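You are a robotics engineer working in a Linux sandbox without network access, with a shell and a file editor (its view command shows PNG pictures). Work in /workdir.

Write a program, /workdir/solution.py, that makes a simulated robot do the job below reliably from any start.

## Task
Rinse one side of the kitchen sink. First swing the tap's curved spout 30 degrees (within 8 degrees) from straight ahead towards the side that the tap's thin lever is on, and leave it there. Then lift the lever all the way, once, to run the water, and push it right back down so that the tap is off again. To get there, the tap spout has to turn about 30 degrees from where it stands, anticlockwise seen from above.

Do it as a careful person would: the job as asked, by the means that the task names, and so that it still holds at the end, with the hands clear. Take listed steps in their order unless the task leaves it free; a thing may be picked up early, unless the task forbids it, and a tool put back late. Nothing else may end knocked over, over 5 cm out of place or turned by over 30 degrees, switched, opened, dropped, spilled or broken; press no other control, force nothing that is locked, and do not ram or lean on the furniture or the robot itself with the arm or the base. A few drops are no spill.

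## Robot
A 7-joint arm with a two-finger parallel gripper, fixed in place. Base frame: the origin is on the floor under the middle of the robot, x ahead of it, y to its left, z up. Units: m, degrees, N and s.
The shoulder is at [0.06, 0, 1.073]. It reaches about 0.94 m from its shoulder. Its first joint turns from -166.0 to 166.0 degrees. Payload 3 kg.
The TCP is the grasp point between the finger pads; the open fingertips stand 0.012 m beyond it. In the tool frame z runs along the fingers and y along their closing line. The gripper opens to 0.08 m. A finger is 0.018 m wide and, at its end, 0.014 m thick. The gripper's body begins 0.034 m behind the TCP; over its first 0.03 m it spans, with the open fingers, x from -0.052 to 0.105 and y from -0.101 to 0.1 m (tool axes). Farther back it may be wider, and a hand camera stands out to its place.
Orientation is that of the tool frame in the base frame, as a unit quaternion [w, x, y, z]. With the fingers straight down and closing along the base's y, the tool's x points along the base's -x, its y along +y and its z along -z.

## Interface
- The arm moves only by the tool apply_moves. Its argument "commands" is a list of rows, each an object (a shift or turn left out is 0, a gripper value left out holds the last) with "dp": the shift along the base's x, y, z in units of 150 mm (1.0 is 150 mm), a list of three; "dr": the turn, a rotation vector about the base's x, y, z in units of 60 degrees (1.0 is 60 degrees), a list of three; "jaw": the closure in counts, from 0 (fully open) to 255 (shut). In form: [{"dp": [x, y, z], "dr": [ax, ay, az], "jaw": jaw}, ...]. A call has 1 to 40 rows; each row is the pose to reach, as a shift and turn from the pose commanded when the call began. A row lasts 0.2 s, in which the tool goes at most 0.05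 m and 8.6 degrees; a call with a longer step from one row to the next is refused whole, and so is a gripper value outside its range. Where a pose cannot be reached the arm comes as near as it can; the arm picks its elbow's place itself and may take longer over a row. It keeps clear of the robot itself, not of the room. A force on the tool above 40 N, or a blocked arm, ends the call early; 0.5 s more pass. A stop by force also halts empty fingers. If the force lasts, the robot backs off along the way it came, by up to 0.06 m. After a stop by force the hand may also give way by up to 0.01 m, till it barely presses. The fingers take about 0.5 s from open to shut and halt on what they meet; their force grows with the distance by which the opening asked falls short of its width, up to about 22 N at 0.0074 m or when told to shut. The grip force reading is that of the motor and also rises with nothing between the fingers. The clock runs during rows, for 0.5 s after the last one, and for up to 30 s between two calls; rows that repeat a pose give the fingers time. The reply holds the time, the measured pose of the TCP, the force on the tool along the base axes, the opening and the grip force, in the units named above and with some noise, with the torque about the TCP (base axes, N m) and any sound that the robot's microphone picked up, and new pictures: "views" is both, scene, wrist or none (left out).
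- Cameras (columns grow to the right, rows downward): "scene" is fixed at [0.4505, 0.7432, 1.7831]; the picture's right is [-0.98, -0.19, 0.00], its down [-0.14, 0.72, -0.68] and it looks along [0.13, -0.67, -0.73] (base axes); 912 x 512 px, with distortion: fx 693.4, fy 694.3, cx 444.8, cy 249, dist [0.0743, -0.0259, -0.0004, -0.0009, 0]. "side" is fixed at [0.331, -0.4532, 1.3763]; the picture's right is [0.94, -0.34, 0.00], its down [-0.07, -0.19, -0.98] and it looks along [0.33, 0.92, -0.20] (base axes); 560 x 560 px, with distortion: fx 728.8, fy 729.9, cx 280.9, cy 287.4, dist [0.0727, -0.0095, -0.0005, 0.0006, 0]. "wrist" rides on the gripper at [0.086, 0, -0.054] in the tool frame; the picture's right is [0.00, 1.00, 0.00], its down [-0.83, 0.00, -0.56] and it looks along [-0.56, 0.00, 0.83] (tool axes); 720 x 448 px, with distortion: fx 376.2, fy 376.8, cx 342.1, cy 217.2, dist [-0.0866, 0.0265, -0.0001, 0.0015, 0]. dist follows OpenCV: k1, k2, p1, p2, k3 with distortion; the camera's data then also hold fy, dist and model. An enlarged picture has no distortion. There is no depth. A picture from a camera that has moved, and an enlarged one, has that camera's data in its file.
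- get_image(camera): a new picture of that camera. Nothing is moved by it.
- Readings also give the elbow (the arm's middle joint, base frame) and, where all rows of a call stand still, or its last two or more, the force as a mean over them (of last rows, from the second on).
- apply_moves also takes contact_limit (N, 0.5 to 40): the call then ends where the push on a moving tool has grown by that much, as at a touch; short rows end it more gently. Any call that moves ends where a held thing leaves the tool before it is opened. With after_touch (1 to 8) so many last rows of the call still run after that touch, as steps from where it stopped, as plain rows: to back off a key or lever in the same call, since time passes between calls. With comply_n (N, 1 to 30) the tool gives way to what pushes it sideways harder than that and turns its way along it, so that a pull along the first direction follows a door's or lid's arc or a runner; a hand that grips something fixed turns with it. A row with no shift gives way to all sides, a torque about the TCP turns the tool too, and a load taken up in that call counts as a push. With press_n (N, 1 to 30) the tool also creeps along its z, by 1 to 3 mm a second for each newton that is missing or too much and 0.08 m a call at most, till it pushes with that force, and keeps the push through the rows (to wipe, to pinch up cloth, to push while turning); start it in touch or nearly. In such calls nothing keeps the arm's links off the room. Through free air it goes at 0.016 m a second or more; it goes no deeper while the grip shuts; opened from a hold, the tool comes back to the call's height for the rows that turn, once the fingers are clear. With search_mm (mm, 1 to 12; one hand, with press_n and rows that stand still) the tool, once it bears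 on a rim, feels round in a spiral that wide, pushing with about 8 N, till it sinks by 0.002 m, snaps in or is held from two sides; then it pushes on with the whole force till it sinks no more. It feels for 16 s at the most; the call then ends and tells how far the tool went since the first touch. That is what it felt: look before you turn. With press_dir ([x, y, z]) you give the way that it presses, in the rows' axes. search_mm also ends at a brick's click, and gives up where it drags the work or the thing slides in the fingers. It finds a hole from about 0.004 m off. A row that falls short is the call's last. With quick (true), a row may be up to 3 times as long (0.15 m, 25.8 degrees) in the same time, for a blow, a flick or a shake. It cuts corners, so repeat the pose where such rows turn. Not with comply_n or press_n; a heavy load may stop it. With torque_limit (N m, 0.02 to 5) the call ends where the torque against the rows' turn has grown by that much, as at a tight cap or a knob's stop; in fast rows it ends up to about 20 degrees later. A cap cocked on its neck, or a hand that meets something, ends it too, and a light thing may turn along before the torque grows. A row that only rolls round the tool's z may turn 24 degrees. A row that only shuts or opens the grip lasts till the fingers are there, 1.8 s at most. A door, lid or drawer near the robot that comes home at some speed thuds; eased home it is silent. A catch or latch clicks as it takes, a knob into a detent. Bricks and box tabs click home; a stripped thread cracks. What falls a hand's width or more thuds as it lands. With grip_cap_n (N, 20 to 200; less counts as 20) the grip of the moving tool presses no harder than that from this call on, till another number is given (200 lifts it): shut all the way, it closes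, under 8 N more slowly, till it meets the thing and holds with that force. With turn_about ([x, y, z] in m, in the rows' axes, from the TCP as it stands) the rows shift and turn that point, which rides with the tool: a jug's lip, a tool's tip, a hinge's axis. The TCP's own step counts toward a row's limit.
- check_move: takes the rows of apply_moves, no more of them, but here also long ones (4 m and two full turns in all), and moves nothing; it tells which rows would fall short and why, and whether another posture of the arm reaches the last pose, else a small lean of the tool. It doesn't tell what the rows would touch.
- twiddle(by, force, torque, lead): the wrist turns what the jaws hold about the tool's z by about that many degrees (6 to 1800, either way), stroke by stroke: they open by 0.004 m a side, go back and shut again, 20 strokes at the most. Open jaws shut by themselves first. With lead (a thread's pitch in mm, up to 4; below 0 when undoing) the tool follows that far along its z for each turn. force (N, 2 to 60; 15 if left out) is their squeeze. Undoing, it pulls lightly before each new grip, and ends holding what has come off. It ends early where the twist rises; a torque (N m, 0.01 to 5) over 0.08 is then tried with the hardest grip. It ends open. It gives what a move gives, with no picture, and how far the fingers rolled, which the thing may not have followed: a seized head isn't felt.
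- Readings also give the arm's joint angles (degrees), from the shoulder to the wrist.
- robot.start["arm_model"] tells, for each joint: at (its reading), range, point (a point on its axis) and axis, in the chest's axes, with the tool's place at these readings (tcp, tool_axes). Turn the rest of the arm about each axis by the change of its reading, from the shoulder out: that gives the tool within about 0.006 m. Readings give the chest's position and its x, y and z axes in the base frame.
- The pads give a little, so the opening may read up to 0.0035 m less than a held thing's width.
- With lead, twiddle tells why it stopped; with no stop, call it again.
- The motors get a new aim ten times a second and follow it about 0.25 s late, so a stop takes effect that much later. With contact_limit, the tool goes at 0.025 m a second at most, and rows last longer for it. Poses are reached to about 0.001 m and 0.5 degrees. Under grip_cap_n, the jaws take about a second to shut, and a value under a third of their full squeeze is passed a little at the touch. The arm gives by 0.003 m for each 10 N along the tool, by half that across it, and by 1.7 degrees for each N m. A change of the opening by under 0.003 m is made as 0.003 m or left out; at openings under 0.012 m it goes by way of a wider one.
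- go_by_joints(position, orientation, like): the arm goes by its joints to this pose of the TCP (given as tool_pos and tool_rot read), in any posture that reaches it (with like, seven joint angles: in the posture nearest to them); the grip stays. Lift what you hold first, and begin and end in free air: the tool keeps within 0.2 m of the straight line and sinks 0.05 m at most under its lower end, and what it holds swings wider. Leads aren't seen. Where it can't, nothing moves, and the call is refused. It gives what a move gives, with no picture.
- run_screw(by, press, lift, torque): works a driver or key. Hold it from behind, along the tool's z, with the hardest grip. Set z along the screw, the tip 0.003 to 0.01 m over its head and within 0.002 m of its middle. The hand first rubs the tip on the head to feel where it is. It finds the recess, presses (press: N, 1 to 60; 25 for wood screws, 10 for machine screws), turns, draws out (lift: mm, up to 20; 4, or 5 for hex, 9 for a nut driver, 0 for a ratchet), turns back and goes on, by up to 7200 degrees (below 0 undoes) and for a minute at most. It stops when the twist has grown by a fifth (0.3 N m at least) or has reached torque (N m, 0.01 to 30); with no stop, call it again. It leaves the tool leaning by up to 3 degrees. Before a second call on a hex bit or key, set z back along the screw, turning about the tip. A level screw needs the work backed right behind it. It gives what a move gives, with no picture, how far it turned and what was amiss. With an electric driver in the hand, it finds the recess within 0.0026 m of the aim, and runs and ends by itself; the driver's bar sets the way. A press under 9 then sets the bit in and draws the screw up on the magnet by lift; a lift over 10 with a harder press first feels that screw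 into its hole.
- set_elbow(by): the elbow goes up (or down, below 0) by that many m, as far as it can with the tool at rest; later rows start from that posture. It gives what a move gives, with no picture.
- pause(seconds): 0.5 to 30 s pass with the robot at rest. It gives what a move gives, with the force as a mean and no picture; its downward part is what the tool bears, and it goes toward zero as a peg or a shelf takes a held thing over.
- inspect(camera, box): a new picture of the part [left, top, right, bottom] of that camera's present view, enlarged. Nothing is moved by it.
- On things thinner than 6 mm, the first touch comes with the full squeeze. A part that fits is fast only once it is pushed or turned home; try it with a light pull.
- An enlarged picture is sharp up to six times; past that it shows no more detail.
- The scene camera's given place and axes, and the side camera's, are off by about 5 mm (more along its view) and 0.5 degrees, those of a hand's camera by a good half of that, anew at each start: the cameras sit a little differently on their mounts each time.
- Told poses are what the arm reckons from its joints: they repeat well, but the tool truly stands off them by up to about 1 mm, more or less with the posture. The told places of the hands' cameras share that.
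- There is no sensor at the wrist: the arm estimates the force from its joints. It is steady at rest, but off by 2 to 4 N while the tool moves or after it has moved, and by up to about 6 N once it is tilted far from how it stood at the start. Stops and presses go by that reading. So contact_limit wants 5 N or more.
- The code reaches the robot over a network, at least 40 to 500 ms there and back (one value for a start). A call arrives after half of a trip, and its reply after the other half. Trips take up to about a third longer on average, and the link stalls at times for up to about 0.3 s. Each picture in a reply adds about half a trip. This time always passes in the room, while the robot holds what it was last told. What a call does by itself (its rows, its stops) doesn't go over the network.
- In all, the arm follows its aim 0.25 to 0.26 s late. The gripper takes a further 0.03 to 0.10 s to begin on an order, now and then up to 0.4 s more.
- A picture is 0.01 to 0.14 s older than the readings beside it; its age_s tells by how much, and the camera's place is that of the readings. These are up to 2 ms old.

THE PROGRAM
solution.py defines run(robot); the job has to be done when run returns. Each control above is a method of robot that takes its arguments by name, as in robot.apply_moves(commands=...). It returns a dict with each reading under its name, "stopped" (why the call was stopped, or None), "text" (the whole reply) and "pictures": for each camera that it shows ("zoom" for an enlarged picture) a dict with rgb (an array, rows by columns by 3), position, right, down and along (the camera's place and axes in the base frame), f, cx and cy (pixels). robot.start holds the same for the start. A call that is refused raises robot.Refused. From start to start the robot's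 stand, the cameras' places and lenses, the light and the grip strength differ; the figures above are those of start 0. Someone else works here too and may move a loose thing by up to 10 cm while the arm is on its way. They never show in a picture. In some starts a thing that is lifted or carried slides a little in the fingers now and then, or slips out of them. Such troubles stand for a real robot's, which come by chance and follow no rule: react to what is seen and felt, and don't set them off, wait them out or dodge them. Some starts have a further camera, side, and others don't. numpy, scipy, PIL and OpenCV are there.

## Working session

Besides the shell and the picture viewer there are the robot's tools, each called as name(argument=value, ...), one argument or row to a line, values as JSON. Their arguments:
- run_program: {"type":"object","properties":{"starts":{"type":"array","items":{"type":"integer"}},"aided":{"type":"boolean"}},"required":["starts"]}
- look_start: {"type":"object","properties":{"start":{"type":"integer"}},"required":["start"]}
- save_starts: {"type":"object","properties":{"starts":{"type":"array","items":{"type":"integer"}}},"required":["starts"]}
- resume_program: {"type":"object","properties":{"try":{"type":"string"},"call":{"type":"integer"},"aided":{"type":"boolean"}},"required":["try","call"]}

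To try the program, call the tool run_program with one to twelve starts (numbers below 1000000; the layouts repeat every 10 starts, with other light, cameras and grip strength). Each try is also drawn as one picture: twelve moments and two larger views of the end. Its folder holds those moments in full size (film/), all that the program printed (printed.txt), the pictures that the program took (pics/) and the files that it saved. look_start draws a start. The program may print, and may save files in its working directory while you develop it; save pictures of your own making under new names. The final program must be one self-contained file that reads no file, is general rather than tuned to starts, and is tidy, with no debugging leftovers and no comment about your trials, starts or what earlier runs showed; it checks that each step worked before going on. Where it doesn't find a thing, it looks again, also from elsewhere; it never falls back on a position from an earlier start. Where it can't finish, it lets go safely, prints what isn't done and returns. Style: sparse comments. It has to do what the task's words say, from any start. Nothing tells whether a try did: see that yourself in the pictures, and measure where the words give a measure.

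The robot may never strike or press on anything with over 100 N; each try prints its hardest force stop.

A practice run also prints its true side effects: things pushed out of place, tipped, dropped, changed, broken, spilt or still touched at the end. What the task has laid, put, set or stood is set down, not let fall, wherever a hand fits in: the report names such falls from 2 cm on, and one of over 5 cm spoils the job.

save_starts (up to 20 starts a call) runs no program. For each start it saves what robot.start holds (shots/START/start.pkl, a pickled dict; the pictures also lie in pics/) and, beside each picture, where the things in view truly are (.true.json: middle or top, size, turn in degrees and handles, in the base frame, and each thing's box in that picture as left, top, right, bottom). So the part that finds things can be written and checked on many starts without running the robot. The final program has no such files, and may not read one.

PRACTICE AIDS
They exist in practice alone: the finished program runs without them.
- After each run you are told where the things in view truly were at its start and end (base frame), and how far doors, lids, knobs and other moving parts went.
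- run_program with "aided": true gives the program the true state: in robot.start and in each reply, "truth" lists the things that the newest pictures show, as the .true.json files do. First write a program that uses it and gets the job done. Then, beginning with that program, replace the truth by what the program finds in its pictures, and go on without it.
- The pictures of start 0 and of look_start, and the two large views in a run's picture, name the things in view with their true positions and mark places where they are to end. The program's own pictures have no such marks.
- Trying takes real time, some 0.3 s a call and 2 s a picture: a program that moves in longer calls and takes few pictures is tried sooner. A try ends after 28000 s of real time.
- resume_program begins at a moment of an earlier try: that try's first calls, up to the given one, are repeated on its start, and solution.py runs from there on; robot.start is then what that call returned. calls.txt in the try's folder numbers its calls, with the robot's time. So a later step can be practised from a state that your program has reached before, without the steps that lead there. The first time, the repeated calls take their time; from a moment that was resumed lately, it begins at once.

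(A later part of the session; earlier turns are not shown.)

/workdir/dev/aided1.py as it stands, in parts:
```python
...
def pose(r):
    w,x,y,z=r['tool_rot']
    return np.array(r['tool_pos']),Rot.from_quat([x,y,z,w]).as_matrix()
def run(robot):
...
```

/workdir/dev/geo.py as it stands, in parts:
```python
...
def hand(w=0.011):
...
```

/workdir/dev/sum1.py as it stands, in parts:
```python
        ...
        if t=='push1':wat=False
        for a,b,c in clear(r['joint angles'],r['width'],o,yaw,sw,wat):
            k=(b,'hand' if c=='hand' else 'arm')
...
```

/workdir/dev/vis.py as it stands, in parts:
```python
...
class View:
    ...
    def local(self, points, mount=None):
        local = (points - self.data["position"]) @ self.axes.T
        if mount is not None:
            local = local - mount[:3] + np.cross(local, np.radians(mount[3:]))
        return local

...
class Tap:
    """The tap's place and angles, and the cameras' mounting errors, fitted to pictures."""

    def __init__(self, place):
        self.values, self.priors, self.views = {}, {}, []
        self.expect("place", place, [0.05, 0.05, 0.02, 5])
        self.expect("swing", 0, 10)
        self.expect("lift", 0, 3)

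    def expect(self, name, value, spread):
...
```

```bash
cd /workdir; cat > solution.py <<'E'
"""Swing the tap's spout 30 degrees towards the lever, then run the water once.

Tap frame: the origin is on the worktop under the riser, x points to the wall,
y to the left (away from the lever) and z up. Units are m, degrees and N.
"""
import cv2
import numpy as np
from scipy.ndimage import gaussian_filter1d, maximum_filter, uniform_filter1d
from scipy.optimize import least_squares
from scipy.spatial.transform import Rotation

SWING_GOAL, SWING_SLACK, FULL_LIFT = 30.0, 3.0, 40.0

# The shape of the sink and the tap.
WORKTOP = 0.91
RIM_X, RIM_Y = (-0.459, 0.051), 0.269
TUBE, BEND, BEND_Z, OUTLET_Z = 0.0114, 0.095, 0.2555, 0.206
HUB = np.array([0.0, -0.0593, 0.051])
ROD, ROD_LEAN, ROD_LENGTH = 0.0053, 0.066, 0.104
RIM, BODY, SPOUT, LEVER = PARTS = range(4)

# The hand.
CAMERA_AT, CAMERA_TILT = np.array([0.086, 0.0, -0.054]), 34.0
SHUT_TIPS = np.array([0.009, 0.014])
OPEN, SHUT = 0, 255

# Where the hand camera stands, and the point that it looks at.
FRONT_RIGHT = [-0.40, -0.18, 0.31], [-0.04, 0.0, 0.16]
FRONT_LEFT = [-0.40, 0.16, 0.31], [-0.04, 0.0, 0.16]
FRONT_HIGH = [-0.42, -0.05, 0.38], [-0.06, 0.0, 0.14]
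BESIDE = [-0.30, -0.30, 0.25], [-0.06, -0.04, 0.18]

# The side of the lever that the shut fingertips bear on.
BEHIND, BEFORE = 1, -1
# Heading, dip and roll of the hand by lever angle: clear of wall, spout and running water.
STROKE_ATTITUDE = {
    BEHIND: ([0, 24, 40], [[60, 88, 95], [14, 20, 22], [86, 76, 66]]),
    BEFORE: ([0, 40], [[84, 100], [16, 24], [80, 70]]),
}


class Stuck(Exception):
    """A step could not be carried out."""


def turn(axis, degrees):
    return Rotation.from_euler(axis, degrees, degrees=True).as_matrix()


def unit(v):
    return v / np.linalg.norm(v, axis=-1, keepdims=True)


# ---------------------------------------------------------------- seeing

def straight(a, b, count, radius, part):
    a, step = np.array(a, float), np.subtract(b, a) / count
    return [[*(a + (i + 0.5) * step), *step, radius, part] for i in range(count)]


def shape():
    """Short pieces of the sink's rim and the tap's tubes: middle, span, radius, part."""
    (front, back), side, corner = RIM_X, RIM_Y, 0.03
    rows = straight([back, corner - side, 0], [back, side - corner, 0], 12, 0, RIM)
    rows += straight([back - corner, side, 0], [front + corner, side, 0], 12, 0, RIM)
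    rows += straight([front, side - corner, 0], [front, corner - side, 0], 12, 0, RIM)
    rows += straight([front + corner, -side, 0], [back - corner, -side, 0], 12, 0, RIM)
    rows += straight([0, 0, 0.018], [0, 0, 0.066], 3, 0.021, BODY)
    rows += straight([0, -0.028, HUB[2]], [0, -0.068, HUB[2]], 3, 0.015, BODY)
    rows += straight([0, 0, 0.09], [0, 0, BEND_Z], 9, TUBE, BODY)
    bend = [[BEND * (np.cos(a) - 1), 0, BEND_Z + BEND * np.sin(a)] for a in np.linspace(0, np.pi, 19)]
    for a, b in zip(bend, bend[1:]):
        rows += straight(a, b, 1, TUBE, SPOUT)
    collar = [-2 * BEND, 0, OUTLET_Z + 0.017]
    rows += straight(bend[-1], collar, 3, TUBE, SPOUT)
    rows += straight(collar, [-2 * BEND, 0, OUTLET_Z + 0.002], 1, 0.013, SPOUT)
    rod = np.array([0, -ROD_LEAN, 1])
    rows += straight(HUB + 0.024 * rod, HUB + ROD_LENGTH * rod, 8, ROD, LEVER)
    rows = np.array(rows)
    return rows[:, :3], rows[:, 3:6], rows[:, 6], rows[:, 7].astype(int)


MIDDLE, SPAN, RADIUS, PART = shape()


def posed(swing, lift):
    middle, span = MIDDLE.copy(), SPAN.copy()
    for part, pivot, rot in ((SPOUT, 0, turn("z", swing)), (LEVER, HUB, turn("y", -lift))):
        own = PART == part
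        middle[own] = (middle[own] - pivot) @ rot.T + pivot
        span[own] = span[own] @ rot.T
    return middle, span


def tool_pose(reading):
    w, x, y, z = reading["tool_rot"]
    return np.array(reading["tool_pos"], float), Rotation.from_quat([x, y, z, w]).as_matrix()


def sample(image, uv):
    flat = uv.reshape(len(uv), -1, 2).astype(np.float32)
    out = cv2.remap(image, flat, None, cv2.INTER_LINEAR, borderMode=cv2.BORDER_REPLICATE)
    return out.reshape(uv.shape[:-1] + image.shape[2:])


class View:
    """One camera's picture out of a reading."""

    def __init__(self, reading, camera):
        self.camera, self.data = camera, reading["pictures"][camera]
        self.axes = np.array([self.data[k] for k in ("right", "down", "along")], float)
        rgb = cv2.GaussianBlur(self.data["rgb"].astype(np.float32), (0, 0), 0.6)
        self.shade = np.log(rgb + 0.15 * rgb.mean() + 1)
        self.wood = (rgb[..., 0] - rgb[..., 2]) / (rgb.sum(axis=2) + 30)
        position, rot = tool_pose(reading)
        fingers = [[0, side * (reading["width"] / 2 + out), z] for side in (-1, 1)
                   for out, z in ((0.007, 0.004), (0.01, -0.008), (0.016, -0.02), (0.019, -0.03))]
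        self.fingers = self.local(position + np.array(fingers) @ rot.T)

    def local(self, points, mount=None):
        local = (points - self.data["position"]) @ self.axes.T
        if mount is not None:
            local = local - mount[:3] + np.cross(local, np.radians(mount[3:]))
        return local

    def pixels(self, local):
        d = self.data
        depth = np.maximum(local[..., 2], 1e-3)
        x, y = (np.clip(local[..., k] / depth, -1.4, 1.4) for k in (0, 1))
        k1, k2, p1, p2, k3 = d.get("dist", np.zeros(5))
        r2 = x * x + y * y
        gain = 1 + r2 * (k1 + r2 * (k2 + r2 * k3))
        u = x * gain + 2 * p1 * x * y + p2 * (r2 + 2 * x * x)
        v = y * gain + 2 * p2 * x * y + p1 * (r2 + 2 * y * y)
        return np.stack([d["cx"] + d["f"] * u, d["cy"] + d.get("fy", d["f"]) * v], axis=-1)

    def shows(self, local):
        uv, size = self.pixels(local), np.array(self.wood.shape[::-1])
        return (local[..., 2] > 0.03) & np.all((uv > 3) & (uv < size - 4), axis=-1)

    def in_sight(self, local, span):
        """Which pieces lie in the picture, neither end-on nor hidden by the tap or a finger."""
        sight = unit(local)
        across = np.cross(span, sight)
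        usable = np.linalg.norm(across, axis=1) > 0.4 * np.linalg.norm(span, axis=1)
        flank = unit(across) * RADIUS[:, None]
        usable &= self.shows(local + flank) & self.shows(local - flank)
        solids = np.vstack([local[RADIUS > 0], self.fingers])
        size = np.r_[1.1 * RADIUS[RADIUS > 0], np.full(len(self.fingers), 0.011)]
        depth, distance = sight @ solids.T, np.linalg.norm(local, axis=1)[:, None]
        miss = np.sqrt(np.maximum(np.sum(solids ** 2, axis=1) - depth ** 2, 0))
        covers = miss < size + 0.7 * RADIUS[:, None] * depth / distance
        return usable & ~np.any(covers & (depth > 0) & (depth < distance - 0.03), axis=1)

    def evidence(self, local, span, radius, reach):
        """How well each piece's outline fits the picture when shifted sideways by up to reach steps."""
        uv = self.pixels(local)
        along = self.pixels(local + span / 2) - self.pixels(local - span / 2)
        normal = unit(along[:, ::-1] * [-1, 1])
        across = unit(np.cross(span, local))
        scale = np.sum((self.pixels(local + 1e-3 * across) - uv) * normal, axis=1) / 1e-3
        normal, scale = normal * np.sign(scale)[:, None], np.abs(scale)
        step = np.maximum(0.7, 0.0003 * scale)
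        offsets = np.arange(-reach - 9, reach + 10) * step[:, None]
        strip = uv[:, None, None] + np.linspace(-0.5, 0.5, 11)[:, None, None] * along[:, None, None]

        def slopes(image, shift):
            grid = strip + (shift[:, None] + offsets)[:, None, :, None] * normal[:, None, None]
            return np.gradient(sample(image, grid).mean(axis=1), axis=1)

        # Chrome is full of edges, so a flank counts only with calm ground outside it.
        tube = 0
        for side in (-1, 1):
            edge = np.linalg.norm(slopes(self.shade, side * radius * scale), axis=2)
            edge = edge / (edge + 0.03)
            tube = tube + (edge - np.roll(uniform_filter1d(edge, 5, axis=1), -side * 6, axis=1)) / 2
        rim = np.tanh(-slopes(self.wood, 0 * radius) / 0.02)
        fit = gaussian_filter1d(np.where(radius[:, None] > 0, tube, rim), 0.8, axis=1)
        return uv, normal, step, fit[:, 8:-8]


def sink_candidates(views, count=6, cell=0.01):
    """Likely places and headings of the tap, from the wood around the steel rim seen from above."""
    ticks = np.arange(-1.5, 1.5, cell)
    x, y = np.meshgrid(ticks, ticks)
    plane = np.dstack([x, y, np.full_like(x, WORKTOP)])
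    slope, cover = 0, 0
    for view in views:
        local = view.local(plane)
        seen = cv2.erode(view.shows(local).astype(np.float32), np.ones((3, 3)))
        top = sample(cv2.GaussianBlur(view.wood, (0, 0), 1.5), view.pixels(local))
        grad = np.array(np.gradient(top)[::-1])
        slope, cover = slope + grad / np.maximum(np.hypot(*grad) / 0.05, 1) * seen, cover + seen
    slope = [cv2.GaussianBlur(s / np.sqrt(np.maximum(cover, 1)), (0, 0), 1.2) for s in slope]

    rim = PART == RIM
    points = (MIDDLE[rim, None] + SPAN[rim, None] * np.linspace(-0.4, 0.4, 5)[:, None]).reshape(-1, 3)
    outward = np.repeat(unit(np.cross(SPAN[rim], [0, 0, 1])), 5, axis=0)
    size = int(np.linalg.norm(points, axis=1).max() / cell) + 1
    headings, scores = np.arange(-180, 180, 3), []
    for heading in headings:
        rot = turn("z", heading)
        col, row = (np.rint(points @ rot.T / cell).astype(int) + size).T[:2]
        sides = []
        for axis in (0, 1):
            kernel = np.zeros((2 * size + 1,) * 2, np.float32)
            np.add.at(kernel, (row, col), outward[:, axis])
            image = np.float32(slope[0] * rot[0, axis] + slope[1] * rot[1, axis])
            sides.append(cv2.filter2D(image, -1, kernel, borderType=cv2.BORDER_CONSTANT).clip(0))
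        faces_robot = (x * rot[0, 0] + y * rot[1, 0] > -RIM_X[0]) & (np.hypot(x, y) < 1.2)
        scores.append(np.sqrt(sides[0] * sides[1]) * faces_robot)
    scores = np.array(scores)
    peaks = np.argwhere((scores == maximum_filter(scores, (5, 9, 9), mode="wrap")) & (scores > 0))
    peaks = peaks[np.argsort(-scores[tuple(peaks.T)])[:count]]
    return [[ticks[c], ticks[r], WORKTOP, headings[h]] for h, r, c in peaks]


class Tap:
    """The tap's place and angles, fitted to pictures together with the cameras' mounting errors."""

    def __init__(self, place):
        self.values, self.priors, self.current = {}, {}, {}
        self.angles, self.marks = {}, {}
        self.expect("place", place, [0.05, 0.05, 0.02, 5])
        self.moved(SPOUT, 0, 10)
        self.moved(LEVER, 0, 3)

    def expect(self, name, value, spread):
        self.values[name] = np.array(value, float, ndmin=1)
        self.priors[name] = self.values[name].copy(), np.array(spread, float, ndmin=1)

    def moved(self, part, angle, spread):
        """Give the part a new unknown angle, for the pictures from now on."""
        self.current[part] = part, len(self.values)
        self.expect(self.current[part], angle, spread)

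    def angle(self, part):
        return float(self.values[self.current[part]][0])

    @property
    def frame(self):
        place = self.values["place"]
        return place[:3], turn("z", place[3])

    def to_base(self, position, rot):
        origin, axes = self.frame
        return origin + axes @ position, axes @ rot

    def from_base(self, position, rot):
        origin, axes = self.frame
        return axes.T @ (position - origin), axes.T @ rot

    def pieces(self, view, values):
        place, mount = values["place"], values[view.camera]
        angles = self.angles.get(view, self.current)
        middle, span = posed(values[angles[SPOUT]][0], values[angles[LEVER]][0])
        rot = turn("z", place[3])
        middle, span = middle @ rot.T + place[:3], span @ rot.T
        local = view.local(middle, mount)
        return local, view.local(middle + span, mount) - local

    def mark(self, view, reach):
        local, span = self.pieces(view, self.values)
        index = np.flatnonzero(view.in_sight(local, span))
        self.marks.pop(view, None)
        if not len(index):
            return
        uv, normal, step, fit = view.evidence(local[index], span[index], RADIUS[index], reach)
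        offsets = np.arange(-reach, reach + 1)
        best = np.argmax(fit[:, 1:-1] - 0.1 * (offsets / reach) ** 2, axis=1)
        left, peak, right = (fit[np.arange(len(index)), best + k] for k in range(3))
        fine = (right - left) / (2 * np.maximum(2 * peak - left - right, 1e-6))
        shift = (offsets[best] + np.clip(fine, -0.5, 0.5)) * step
        weight = np.clip((peak - 0.1) / 0.3, 0, 1) * np.where(PART[index] == RIM, 0.5, 1)
        self.marks[view] = index, uv + normal * shift[:, None], normal / step[:, None], weight

    def misfit(self, view, values):
        index, uv, normal, _ = self.marks[view]
        return np.sum((view.pixels(self.pieces(view, values)[0][index]) - uv) * normal, axis=1)

    def solve(self, tolerance):
        names = list(self.values)
        cuts = np.cumsum([len(self.values[n]) for n in names])[:-1]
        mean, spread = (np.concatenate([self.priors[n][k] for n in names]) for k in (0, 1))

        def unpack(z):
            return dict(zip(names, np.split(mean + z * spread, cuts)))

        def residuals(z):
            values, out = unpack(z), [z]
            for view, (*_, weight) in self.marks.items():
                miss = self.misfit(view, values) / tolerance
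                out.append(weight * np.sign(miss) * np.sqrt(np.log1p(miss ** 2)))
            return np.concatenate(out)

        start = (np.concatenate([self.values[n] for n in names]) - mean) / spread
        self.values = unpack(least_squares(residuals, start, max_nfev=12, xtol=1e-3, ftol=1e-3).x)

    def add(self, views, reaches=(12, 6, 4)):
        for view in views:
            self.angles[view] = dict(self.current)
            if view.camera not in self.values:
                spread = np.array([0.005, 0.005, 0.01, 0.5, 0.5, 0.5])
                self.expect(view.camera, np.zeros(6), spread * (0.55 if view.camera == "wrist" else 1))
        for reach in reaches:
            for view in self.angles:
                self.mark(view, reach if view in views else 4)
            self.solve(max(1.0, reach / 6))

    def support(self, views, part):
        """How many pieces of a part the views bear out, and how many they have in sight."""
        good = seen = 0
        for view in views:
            if view in self.marks:
                index, _, _, weight = self.marks[view]
                own = PART[index] == part
                good += np.sum(own & (weight > 0.25) & (np.abs(self.misfit(view, self.values)) < 2.5))
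                seen += np.sum(own)
        return good, seen

    def borne_out(self, views, parts):
        counts = [self.support(views, part) for part in parts]
        return all(good >= max(4, 0.6 * seen) for good, seen in counts)

    def measure(self, view, part, angles):
        """The part's angle in a new picture, searched over its whole range; None if it isn't seen."""
        scores = []
        for angle in angles:
            local, span = self.pieces(view, {**self.values, self.current[part]: [angle]})
            own = view.in_sight(local, span) & (PART == part)
            fit = view.evidence(local[own], span[own], RADIUS[own], 3)[3] if own.any() else np.zeros((1, 1))
            scores.append(fit.max(axis=1).sum() / max(own.sum(), 4))
        before = self.angle(part)
        self.moved(part, angles[np.argmax(scores)], 2)
        self.add([view], (6, 4))
        if self.borne_out([view], [part]):
            return self.angle(part)
        del self.angles[view]
        self.marks.pop(view, None)
        self.moved(part, before, 10)
        return None


def find_tap(views):
    """The best-supported tap in these views, or None."""
    best, most = None, 0
    for place in sink_candidates(views):
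        tap = Tap(place)
        tap.add(views, (16, 8, 4))
        clear = [view for view in views if tap.borne_out([view], (BODY, SPOUT))]
        count = sum(tap.support(views, part)[0] for part in PARTS)
        if clear and tap.borne_out(clear, [RIM]) and count > most:
            best, most = tap, count
    return best


# ---------------------------------------------------------------- moving

def between(start, end, step, degrees):
    """Evenly spaced poses after start, up to end."""
    shift = end[0] - start[0]
    twist = Rotation.from_matrix(end[1] @ start[1].T).as_rotvec()
    count = int(max(np.linalg.norm(shift) / step, np.degrees(np.linalg.norm(twist)) / degrees)) + 1
    return [(start[0] + shift * k, Rotation.from_rotvec(twist * k).as_matrix() @ start[1])
            for k in np.arange(1, count + 1) / count]


class Arm:
    """Moves to poses given in the base frame and keeps the newest reading."""

    def __init__(self, robot):
        self.robot, self.reading = robot, robot.start
        self.aim = self.pose

    @property
    def pose(self):
        return tool_pose(self.reading)

    def took(self, reading, goal):
        self.reading = reading
        arrived = not reading["stopped"] and np.linalg.norm(self.pose[0] - goal[0]) < 0.015
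        self.aim = goal if arrived else self.pose
        return arrived

    def follow(self, poses, step=0.03, jaw=None, hold=0, **options):
        """Go through the poses in straight lines; False if the arm was stopped or fell short."""
        path = [self.aim]
        for pose in poses:
            path += between(path[-1], pose, step, 6)
        path = path[1:] + path[-1:] * hold
        for first in range(0, len(path), 40):
            part = path[first:first + 40]
            rows = [{"dp": ((position - self.aim[0]) / 0.15).tolist(),
                     "dr": (Rotation.from_matrix(rot @ self.aim[1].T).as_rotvec(degrees=True) / 60).tolist(),
                     **({} if jaw is None else {"jaw": jaw})} for position, rot in part]
            if not self.took(self.robot.apply_moves(commands=rows, **options), part[-1]):
                return False
        return True

    def grip(self, jaw):
        self.follow([self.aim], jaw=jaw, hold=2)
        return self.reading["width"]

    def travel(self, goal):
        """Go through free air in short legs, keeping the elbow up, over the line to the wrist."""
        shoulder = np.add(self.reading["chest position"], self.robot.start["arm_model"]["point"][0])
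        for position, rot in between(self.aim, goal, 0.12, 25):
            wrist = position - 0.2 * rot[:, 2] - shoulder
            like = [float(a) for a in self.reading["joint angles"]]
            like[0], like[2] = float(np.degrees(np.arctan2(wrist[1], wrist[0]))), 0.0
            x, y, z, w = Rotation.from_matrix(rot).as_quat().tolist()
            try:
                reading = self.robot.go_by_joints(position=position.tolist(), orientation=[w, x, y, z], like=like)
                arrived = self.took(reading, (position, rot))
            except self.robot.Refused:
                arrived = self.follow([(position, rot)])
            if not arrived:
                raise Stuck("the arm was held up on its way")

    def look(self, camera="wrist"):
        return View(self.robot.get_image(camera=camera), camera)


def attitude(heading, dip, roll=0):
    """The fingers point along heading and dip below the level; unrolled, the camera hangs below them."""
    return turn("z", heading) @ turn("y", 90 + dip) @ turn("z", roll)


def viewpoint(eye, target):
    x, y, z = unit(np.subtract(target, eye))
    rot = attitude(np.degrees(np.arctan2(y, x)), CAMERA_TILT - np.degrees(np.arcsin(z)))
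    return eye - rot @ CAMERA_AT, rot


def at_spout(swing, back=0.0, dip=40):
    """The grip across the front of the spout's bend."""
    rot = attitude(swing, dip)
    centre = turn("z", swing) @ [-BEND, 0, BEND_Z]
    return centre - (BEND + back) * rot[:, 2], rot


def lever_tangent(lift):
    return turn("y", -lift) @ [-1, 0, 0]


def at_lever(lift, side, gap=0.0, back=0.0):
    """The flank of the shut fingertips against the lever, near its end."""
    lifts, angles = STROKE_ATTITUDE[side]
    rot = attitude(*(np.interp(lift, lifts, values) for values in angles))
    rod = turn("y", -lift) @ [0, -ROD_LEAN, 1]
    normal = unit(np.cross(rod, rot[:, 2]))
    normal *= np.sign(normal @ lever_tangent(lift))
    offset = np.abs(normal @ rot)[:2] @ SHUT_TIPS + ROD + gap
    return HUB + 0.087 * rod - side * offset * normal - back * rot[:, 2], rot


def near_lever():
    rot = attitude(64, 26, 86)
    return at_lever(0, BEHIND)[0] - 0.14 * rot[:, 2], rot


# ---------------------------------------------------------------- the job

class Job:
    GAP, BACK = 0.008, 0.045

    def __init__(self, robot):
        self.arm, self.tap = Arm(robot), None
        self.left = ["swinging the spout", "running the water"]
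        self.water_on = False

    def travel(self, pose):
        self.arm.travel(self.tap.to_base(*pose))

    def follow(self, poses, **options):
        return self.arm.follow([self.tap.to_base(*pose) for pose in poses], **options)

    def move(self, poses, **options):
        if not self.follow(poses, **options):
            raise Stuck("the hand was held up near the tap")

    def view_from(self, station):
        self.travel(viewpoint(*station))
        return self.arm.look()

    def draw_back(self, distance):
        position, rot = self.arm.aim
        self.arm.follow([(position - distance * rot[:, 2], rot)], step=0.015)

    def surveys(self):
        """Sets of views: those of the start, then new ones with the hand drawn in and looking round."""
        start = self.arm.robot.start
        yield [View(start, camera) for camera in start["pictures"]]
        x, y, _ = self.arm.pose[0]
        first = np.degrees(np.arctan2(y, x))
        for heading in first + np.array([0, 30, 60, 30, 0, -30, -60]):
            self.arm.travel((turn("z", heading) @ [0.38, 0, 1.33], attitude(heading, 68)))
            yield [self.arm.look(camera) for camera in start["pictures"]]

    def locate(self):
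        for views in self.surveys():
            rough = find_tap(views)
            if rough is None:
                continue
            self.tap = Tap(rough.values["place"])
            self.tap.moved(SPOUT, rough.angle(SPOUT), 10)
            position, rot = self.tap.from_base(*self.arm.aim)
            if position[0] > -0.36:
                self.move([(np.array([-0.36, *position[1:]]), rot)])
            views = []
            for stations in ((FRONT_RIGHT, FRONT_LEFT), (FRONT_HIGH,)):
                views += [self.view_from(station) for station in stations]
                self.tap.add(views, (40, 24, 12, 6, 4))
                if self.tap.borne_out(views, PARTS):
                    return
        raise Stuck("the tap was not found")

    def spout_angle(self):
        for station in (BESIDE, FRONT_RIGHT, FRONT_HIGH):
            angle = self.tap.measure(self.view_from(station), SPOUT, np.arange(-20, 65, 0.5))
            if angle is not None:
                return angle
        raise Stuck("the spout can't be made out")

    def turn_spout(self):
        self.travel(at_spout(self.tap.angle(SPOUT), back=0.08))
        self.tap.measure(self.arm.look(), SPOUT, self.tap.angle(SPOUT) + np.arange(-10, 10, 0.5))
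        start = self.tap.angle(SPOUT)
        self.move([at_spout(start, back=0.03)], jaw=OPEN, step=0.02)
        try:
            if self.follow([at_spout(start)], step=0.005, contact_limit=10):
                if abs(self.arm.grip(SHUT) - 2 * TUBE) < 0.005:
                    count = int(abs(SWING_GOAL - start) / 2) + 2
                    self.follow([at_spout(a) for a in np.linspace(start, SWING_GOAL, count)], hold=1)
        finally:
            self.arm.grip(OPEN)
            self.draw_back(0.08)

    def swing_spout(self):
        for _ in range(3):
            self.turn_spout()
            angle = self.spout_angle()
            print(f"spout at {angle:.1f} degrees")
            if abs(angle - SWING_GOAL) < SWING_SLACK:
                self.left.remove("swinging the spout")
                return
            self.travel(viewpoint(*FRONT_RIGHT))
        raise Stuck("the spout did not come to its angle")

    def lever_angle(self):
        """Look at the lever from where the hand is, then from farther back."""
        for distance in (0, 0.025, 0.025):
            if distance:
                self.draw_back(distance)
            angle = self.tap.measure(self.arm.look(), LEVER, np.arange(-4, FULL_LIFT + 5, 0.5))
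            if angle is not None:
                return angle
        return None

    def resistance(self, lift, side):
        return -side * np.dot(self.arm.reading["force"], self.tap.frame[1] @ lever_tangent(lift))

    def press_home(self, start, side):
        """Carry the lever from start to its stop. Gives the last aim, and whether the stop was felt."""
        stop = FULL_LIFT if side == BEHIND else 0
        lift = start + side * max(side * (stop - start) - 4, 0)
        sweep = np.linspace(start, lift, int(abs(lift - start) / 3) + 2)
        if not self.follow([at_lever(a, side) for a in sweep], step=0.005, hold=1):
            return lift, False
        sliding = self.resistance(lift, side)
        for beyond in (0, 2, 3.5, 5, 6.5, 8):
            lift = stop + side * beyond
            if not self.follow([at_lever(lift, side)], step=0.003, hold=1):
                return lift, False
            if self.resistance(lift, side) > sliding + 5:
                return lift, True
        return lift, False

    def stroke(self, start, side):
        """One push on the lever, from one side. Gives whether it ended at its stop, and its angle."""
        self.move([at_lever(start, side, self.GAP, self.BACK)], step=0.02)
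        felt = False
        if self.follow([at_lever(start, side, self.GAP)], step=0.005, contact_limit=10):
            self.water_on = True
            lift, felt = self.press_home(start, side)
            self.follow([at_lever(np.clip(lift, 0, FULL_LIFT), side, self.GAP)], step=0.006)
        self.draw_back(self.BACK)
        stop = FULL_LIFT if side == BEHIND else 0
        angle = self.lever_angle()
        print(f"lever {'not seen' if angle is None else f'at {angle:.1f} degrees'}, stop felt: {felt}")
        if angle is None:
            return felt, stop if felt else start
        return felt and abs(angle - stop) < 3, float(np.clip(angle, 0, FULL_LIFT))

    def drive_lever(self, lift, side, tries):
        for _ in range(tries):
            home, lift = self.stroke(lift, side)
            if home:
                break
        return home, lift

    def run_water(self):
        self.arm.grip(SHUT)
        for pose in (near_lever(), at_lever(0, BEHIND, self.GAP, self.BACK)):
            self.travel(pose) if pose is None else self.move([pose])
            view = self.arm.look()
            self.tap.add([view])
        if not self.tap.borne_out([view], [LEVER]) and self.lever_angle() is None:
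            raise Stuck("the lever can't be made out")
        lift = FULL_LIFT
        try:
            lifted, lift = self.drive_lever(max(self.tap.angle(LEVER), 0), BEHIND, 3)
            if lifted:
                self.left.remove("running the water")
        finally:
            if self.water_on:
                self.water_on = not self.drive_lever(lift, BEFORE, 4)[0]
            self.move([near_lever()])
            self.arm.grip(OPEN)

    def confirm(self):
        angle = self.spout_angle()
        print(f"spout left at {angle:.1f} degrees")
        if abs(angle - SWING_GOAL) > 2 * SWING_SLACK:
            self.left.append("leaving the spout at its angle")


def run(robot):
    job = Job(robot)
    try:
        job.locate()
        job.swing_spout()
        job.run_water()
        job.confirm()
    except (Stuck, robot.Refused) as trouble:
        print(f"stopped: {trouble}")
    left = job.left + ["turning the tap off"] * job.water_on
    print("not done: " + ", ".join(left) if left else "done")
E
python3 - <<'E'
s=open('/workdir/solution.py').read()
old=s[s.index("        for pose in (near_lever(), at_lever(0, BEHIND"):s.index("        if not self.tap.borne_out([view], [LEVER])")]
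new='''        self.travel(near_lever())
        self.tap.add([self.arm.look()])
        self.move([at_lever(0, BEHIND, self.GAP, self.BACK)], step=0.02)
        view = self.arm.look()
        self.tap.add([view])
'''
open('/workdir/solution.py','w').write(s.replace(old,new))
E
cat > dev/t_find.py <<'E'
import sys,pickle,json,glob,time,os;sys.path.insert(0,'.')
from solution import *
def truth(s):
    for f in glob.glob(f'shots/{s}/pics/*.true.json'):
        T={t['name']:t for t in json.load(open(f))['things']}
        if 'tap lever' in T and 'tap spout' in T:
            ax=T['tap lever']['axis'];return np.array([*T['tap spout']['pivot'][:2],.91,np.degrees(np.arctan2(ax[1],ax[0]))+90])
if __name__=='__main__':
  for s in sorted(int(x) for x in os.listdir('shots')):
    if len(sys.argv)>1 and s<int(sys.argv[1]): continue
    d=pickle.load(open(f'shots/{s}/start.pkl','rb'));T=truth(s);line=f'{s:2d}'
    for cams in(['scene'],['scene','wrist'],list(d['pictures'])):
        t0=time.time();vs=[View(d,k) for k in cams]
        tap=find_tap(vs)
        line+=' | '+('NONE' if tap is None else ' '.join(f'{a:3.0f}' for a in (tap.values['place']-T)*[1000,1000,1000,1])+f' sw{tap.angle(SPOUT):3.0f} '+' '.join('%d/%d'%tap.support(vs[:1],k) for k in PARTS)*(len(cams)==1))
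    print(line,f't{time.time()-t0:.1f}')
E
python3 dev/t_find.py
cat > dev/t_fine.py <<'E'
import sys,pickle,time,glob;sys.path.insert(0,'.')
from solution import *
np.set_printoptions(suppress=True,precision=1,linewidth=200)
rng=np.random.default_rng(0)
for f in sorted(glob.glob('runs/004_*/log.pkl')):
    L=pickle.load(open(f,'rb'));o,yaw=L[0][2:];T=np.array([o[0],o[1],.91,yaw])
    P={t:View(r,'wrist') for t,r,_,_ in L if r.get('pictures')}
    tap=Tap(T+rng.normal(size=4)*[.012,.012,.008,1.5]);t0=time.time()
    E=lambda:(tap.values['place']-T)*[1000,1000,1000,1]
    tap.add([P['lookR'],P['lookL']],(40,24,12,6,4));e0=E()
    out=[tap.measure(P['pre'],SPOUT,np.arange(-10,10,.5)),tap.measure(P['lookR2'],SPOUT,np.arange(-20,65,.5))]
    tap.add([P['preL']]);tap.add([P['preL2']]);e1=E();out.append(tap.angle(LEVER))
    t1=time.time()
    for k in('pull20','outL','outL2'): out.append(tap.measure(P[k],LEVER,np.arange(-4,45,.5)))
    t2=time.time()
    out.append(tap.measure(P['lookR3'],SPOUT,np.arange(-20,65,.5)))
    print(e0,e1,[a and round(a,1) for a in out],*['%d/%d'%tap.support([P[k]],LEVER) for k in('outL','outL2')],f'{(t2-t1)/3:.1f}s')
E
python3 dev/t_fine.py
```

```text
 0 |   3   0  -2   0 sw  0 23/23 12/13 18/22 7/8 |   1  -0  -3   0 sw -0  |   0  -0  -2   0 sw -0  t2.9
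 1 |  -5   7   7  -0 sw -0 18/19 15/15 22/22 8/8 |  -6   2   4   0 sw -0  |  -5   1   4   0 sw -0  t3.8
 2 |   8  -5  -2  -1 sw  0 20/20 12/13 16/16 2/2 |   6  -5  -1  -1 sw  0  |   2  -6  -3  -0 sw -0  t3.6
 3 |  -6   8   3   1 sw -0 30/30 12/12 22/22 8/8 |  -4  -1   2   0 sw -0  |  -2  -1   1   0 sw -0  t3.2
 4 |  -2   7  -2   0 sw  0 18/18 13/15 22/22 8/8 |   2  -2  -4  -0 sw  0  |   2  -1  -3  -0 sw  0  t3.2
 5 |   1  -3  -8   0 sw  0 27/27 13/15 13/18 8/8 |   0   0  -5  -0 sw  0  |   2   1  -3  -0 sw -0  t3.6
 6 |   1  -2   7  -0 sw -0 35/35 11/14 21/22 7/8 |  -2  -4   4  -0 sw  0  |  -2  -3   3  -0 sw  0  t3.6
 7 |  -2   1   3   0 sw -0 26/26 11/14 22/22 8/8 |  -2  -1   0  -0 sw -0  |  -2  -0  -0  -0 sw  0  t3.3
 8 |  -8   4   0  -0 sw  0 20/20 13/14 17/17 1/1 |   2  -2  -2  -0 sw  0  |   1  -1  -1  -0 sw  0  t2.9
 9 |  -8   7   3   0 sw  0 27/27 15/15 13/17 8/8 |  -4  -2  -1  -0 sw  0  |  -2  -2   1  -0 sw -0  t3.2
10 |  -8   1   1  -0 sw  0 26/26 13/14 17/17 3/3 | -20  22  10   0 sw -0  |  -1  -1  -1  -0 sw  0  t3.6
11 |  -7  -2   1   0 sw -0 21/21 12/14 17/17 2/2 |  -4   2   1   0 sw -0  |  -3   1   0   0 sw -0  t3.4
12 |   5   3   1  -0 sw -0 30/30 11/12 22/22 7/8 |   2  -2   4  -0 sw  4  |   1   2   1  -0 sw -0  t3.2
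13 |   2 -11  -8  -0 sw  0 24/24 15/15 22/22 8/8 |  -0   2  -4   0 sw  0  |  -2   2  -2  -0 sw  0  t3.4
14 |  -4   2   1  -0 sw  0 29/29 13/15 16/17 7/7 |  -1   1  -0   0 sw  0  |  -0   1  -1   0 sw -0  t3.1
15 |   0  -4  -8   0 sw -0 29/29 7/10 16/16 6/8 |   1  -2  -5  -0 sw -0  |   1  -0  -4  -0 sw  0  t3.2
16 |  -5   5   7   0 sw -0 15/15 14/15 22/22 8/8 |  -3  -2   3  -0 sw -0  |  -1  -0   1   0 sw -0  t3.1
17 |   7   3  -1  -0 sw  1 27/27 15/15 20/22 8/8 |  -3   3   4   0 sw  0  |  -2   3   3   0 sw  0  t3.2
18 |   2   7   3   1 sw -1 18/18 14/15 21/22 8/8 |   1   2   2   0 sw -0  |   0   0   1   0 sw -1  t3.1
19 |  -6   8   1   0 sw -0 15/15 14/15 22/22 8/8 |  -2   2  -1   0 sw -0  |  -1   2  -2   0 sw -0  t3.5
[ 1.6  3.1 -3.5  0.6] [ 1.6  1.8 -3.8  0.2] [-0.5, 29.4, 0.2, 18.0, None, 0.5, 29.6] 0/0 8/8 0.4s
[ 0.8  2.4 -5.5  0.2] [ 0.9  1.4 -0.4 -0.2] [0.3, 29.6, 0.0, 18.5, 39.5, 0.4, 29.6] 6/8 8/8 0.4s
[-1.   0.5 -0.2  0. ] [ 1.6 -2.2  1.1 -0.5] [0.3, 30.0, 0.3, 18.0, None, 0.3, 30.4] 0/0 8/8 0.4s
[-1.   0.6 -2.4  0.3] [-0.5  1.  -3.6  0.3] [-0.1, 29.4, 0.2, 17.1, 38.6, 0.2, 29.6] 4/8 8/8 0.3s
[ 1.3  0.3 -4.1 -0.4] [ 0.3  0.9 -1.   0.3] [0.0, 30.2, 0.2, 17.1, None, -0.7, 30.2] 0/0 8/8 0.3s
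[ 1.2  1.6 -4.2 -0.1] [ 1.1  0.7 -2.2 -0.1] [0.0, 29.7, 0.1, 17.9, None, 0.1, 29.9] 0/0 8/8 0.3s
```

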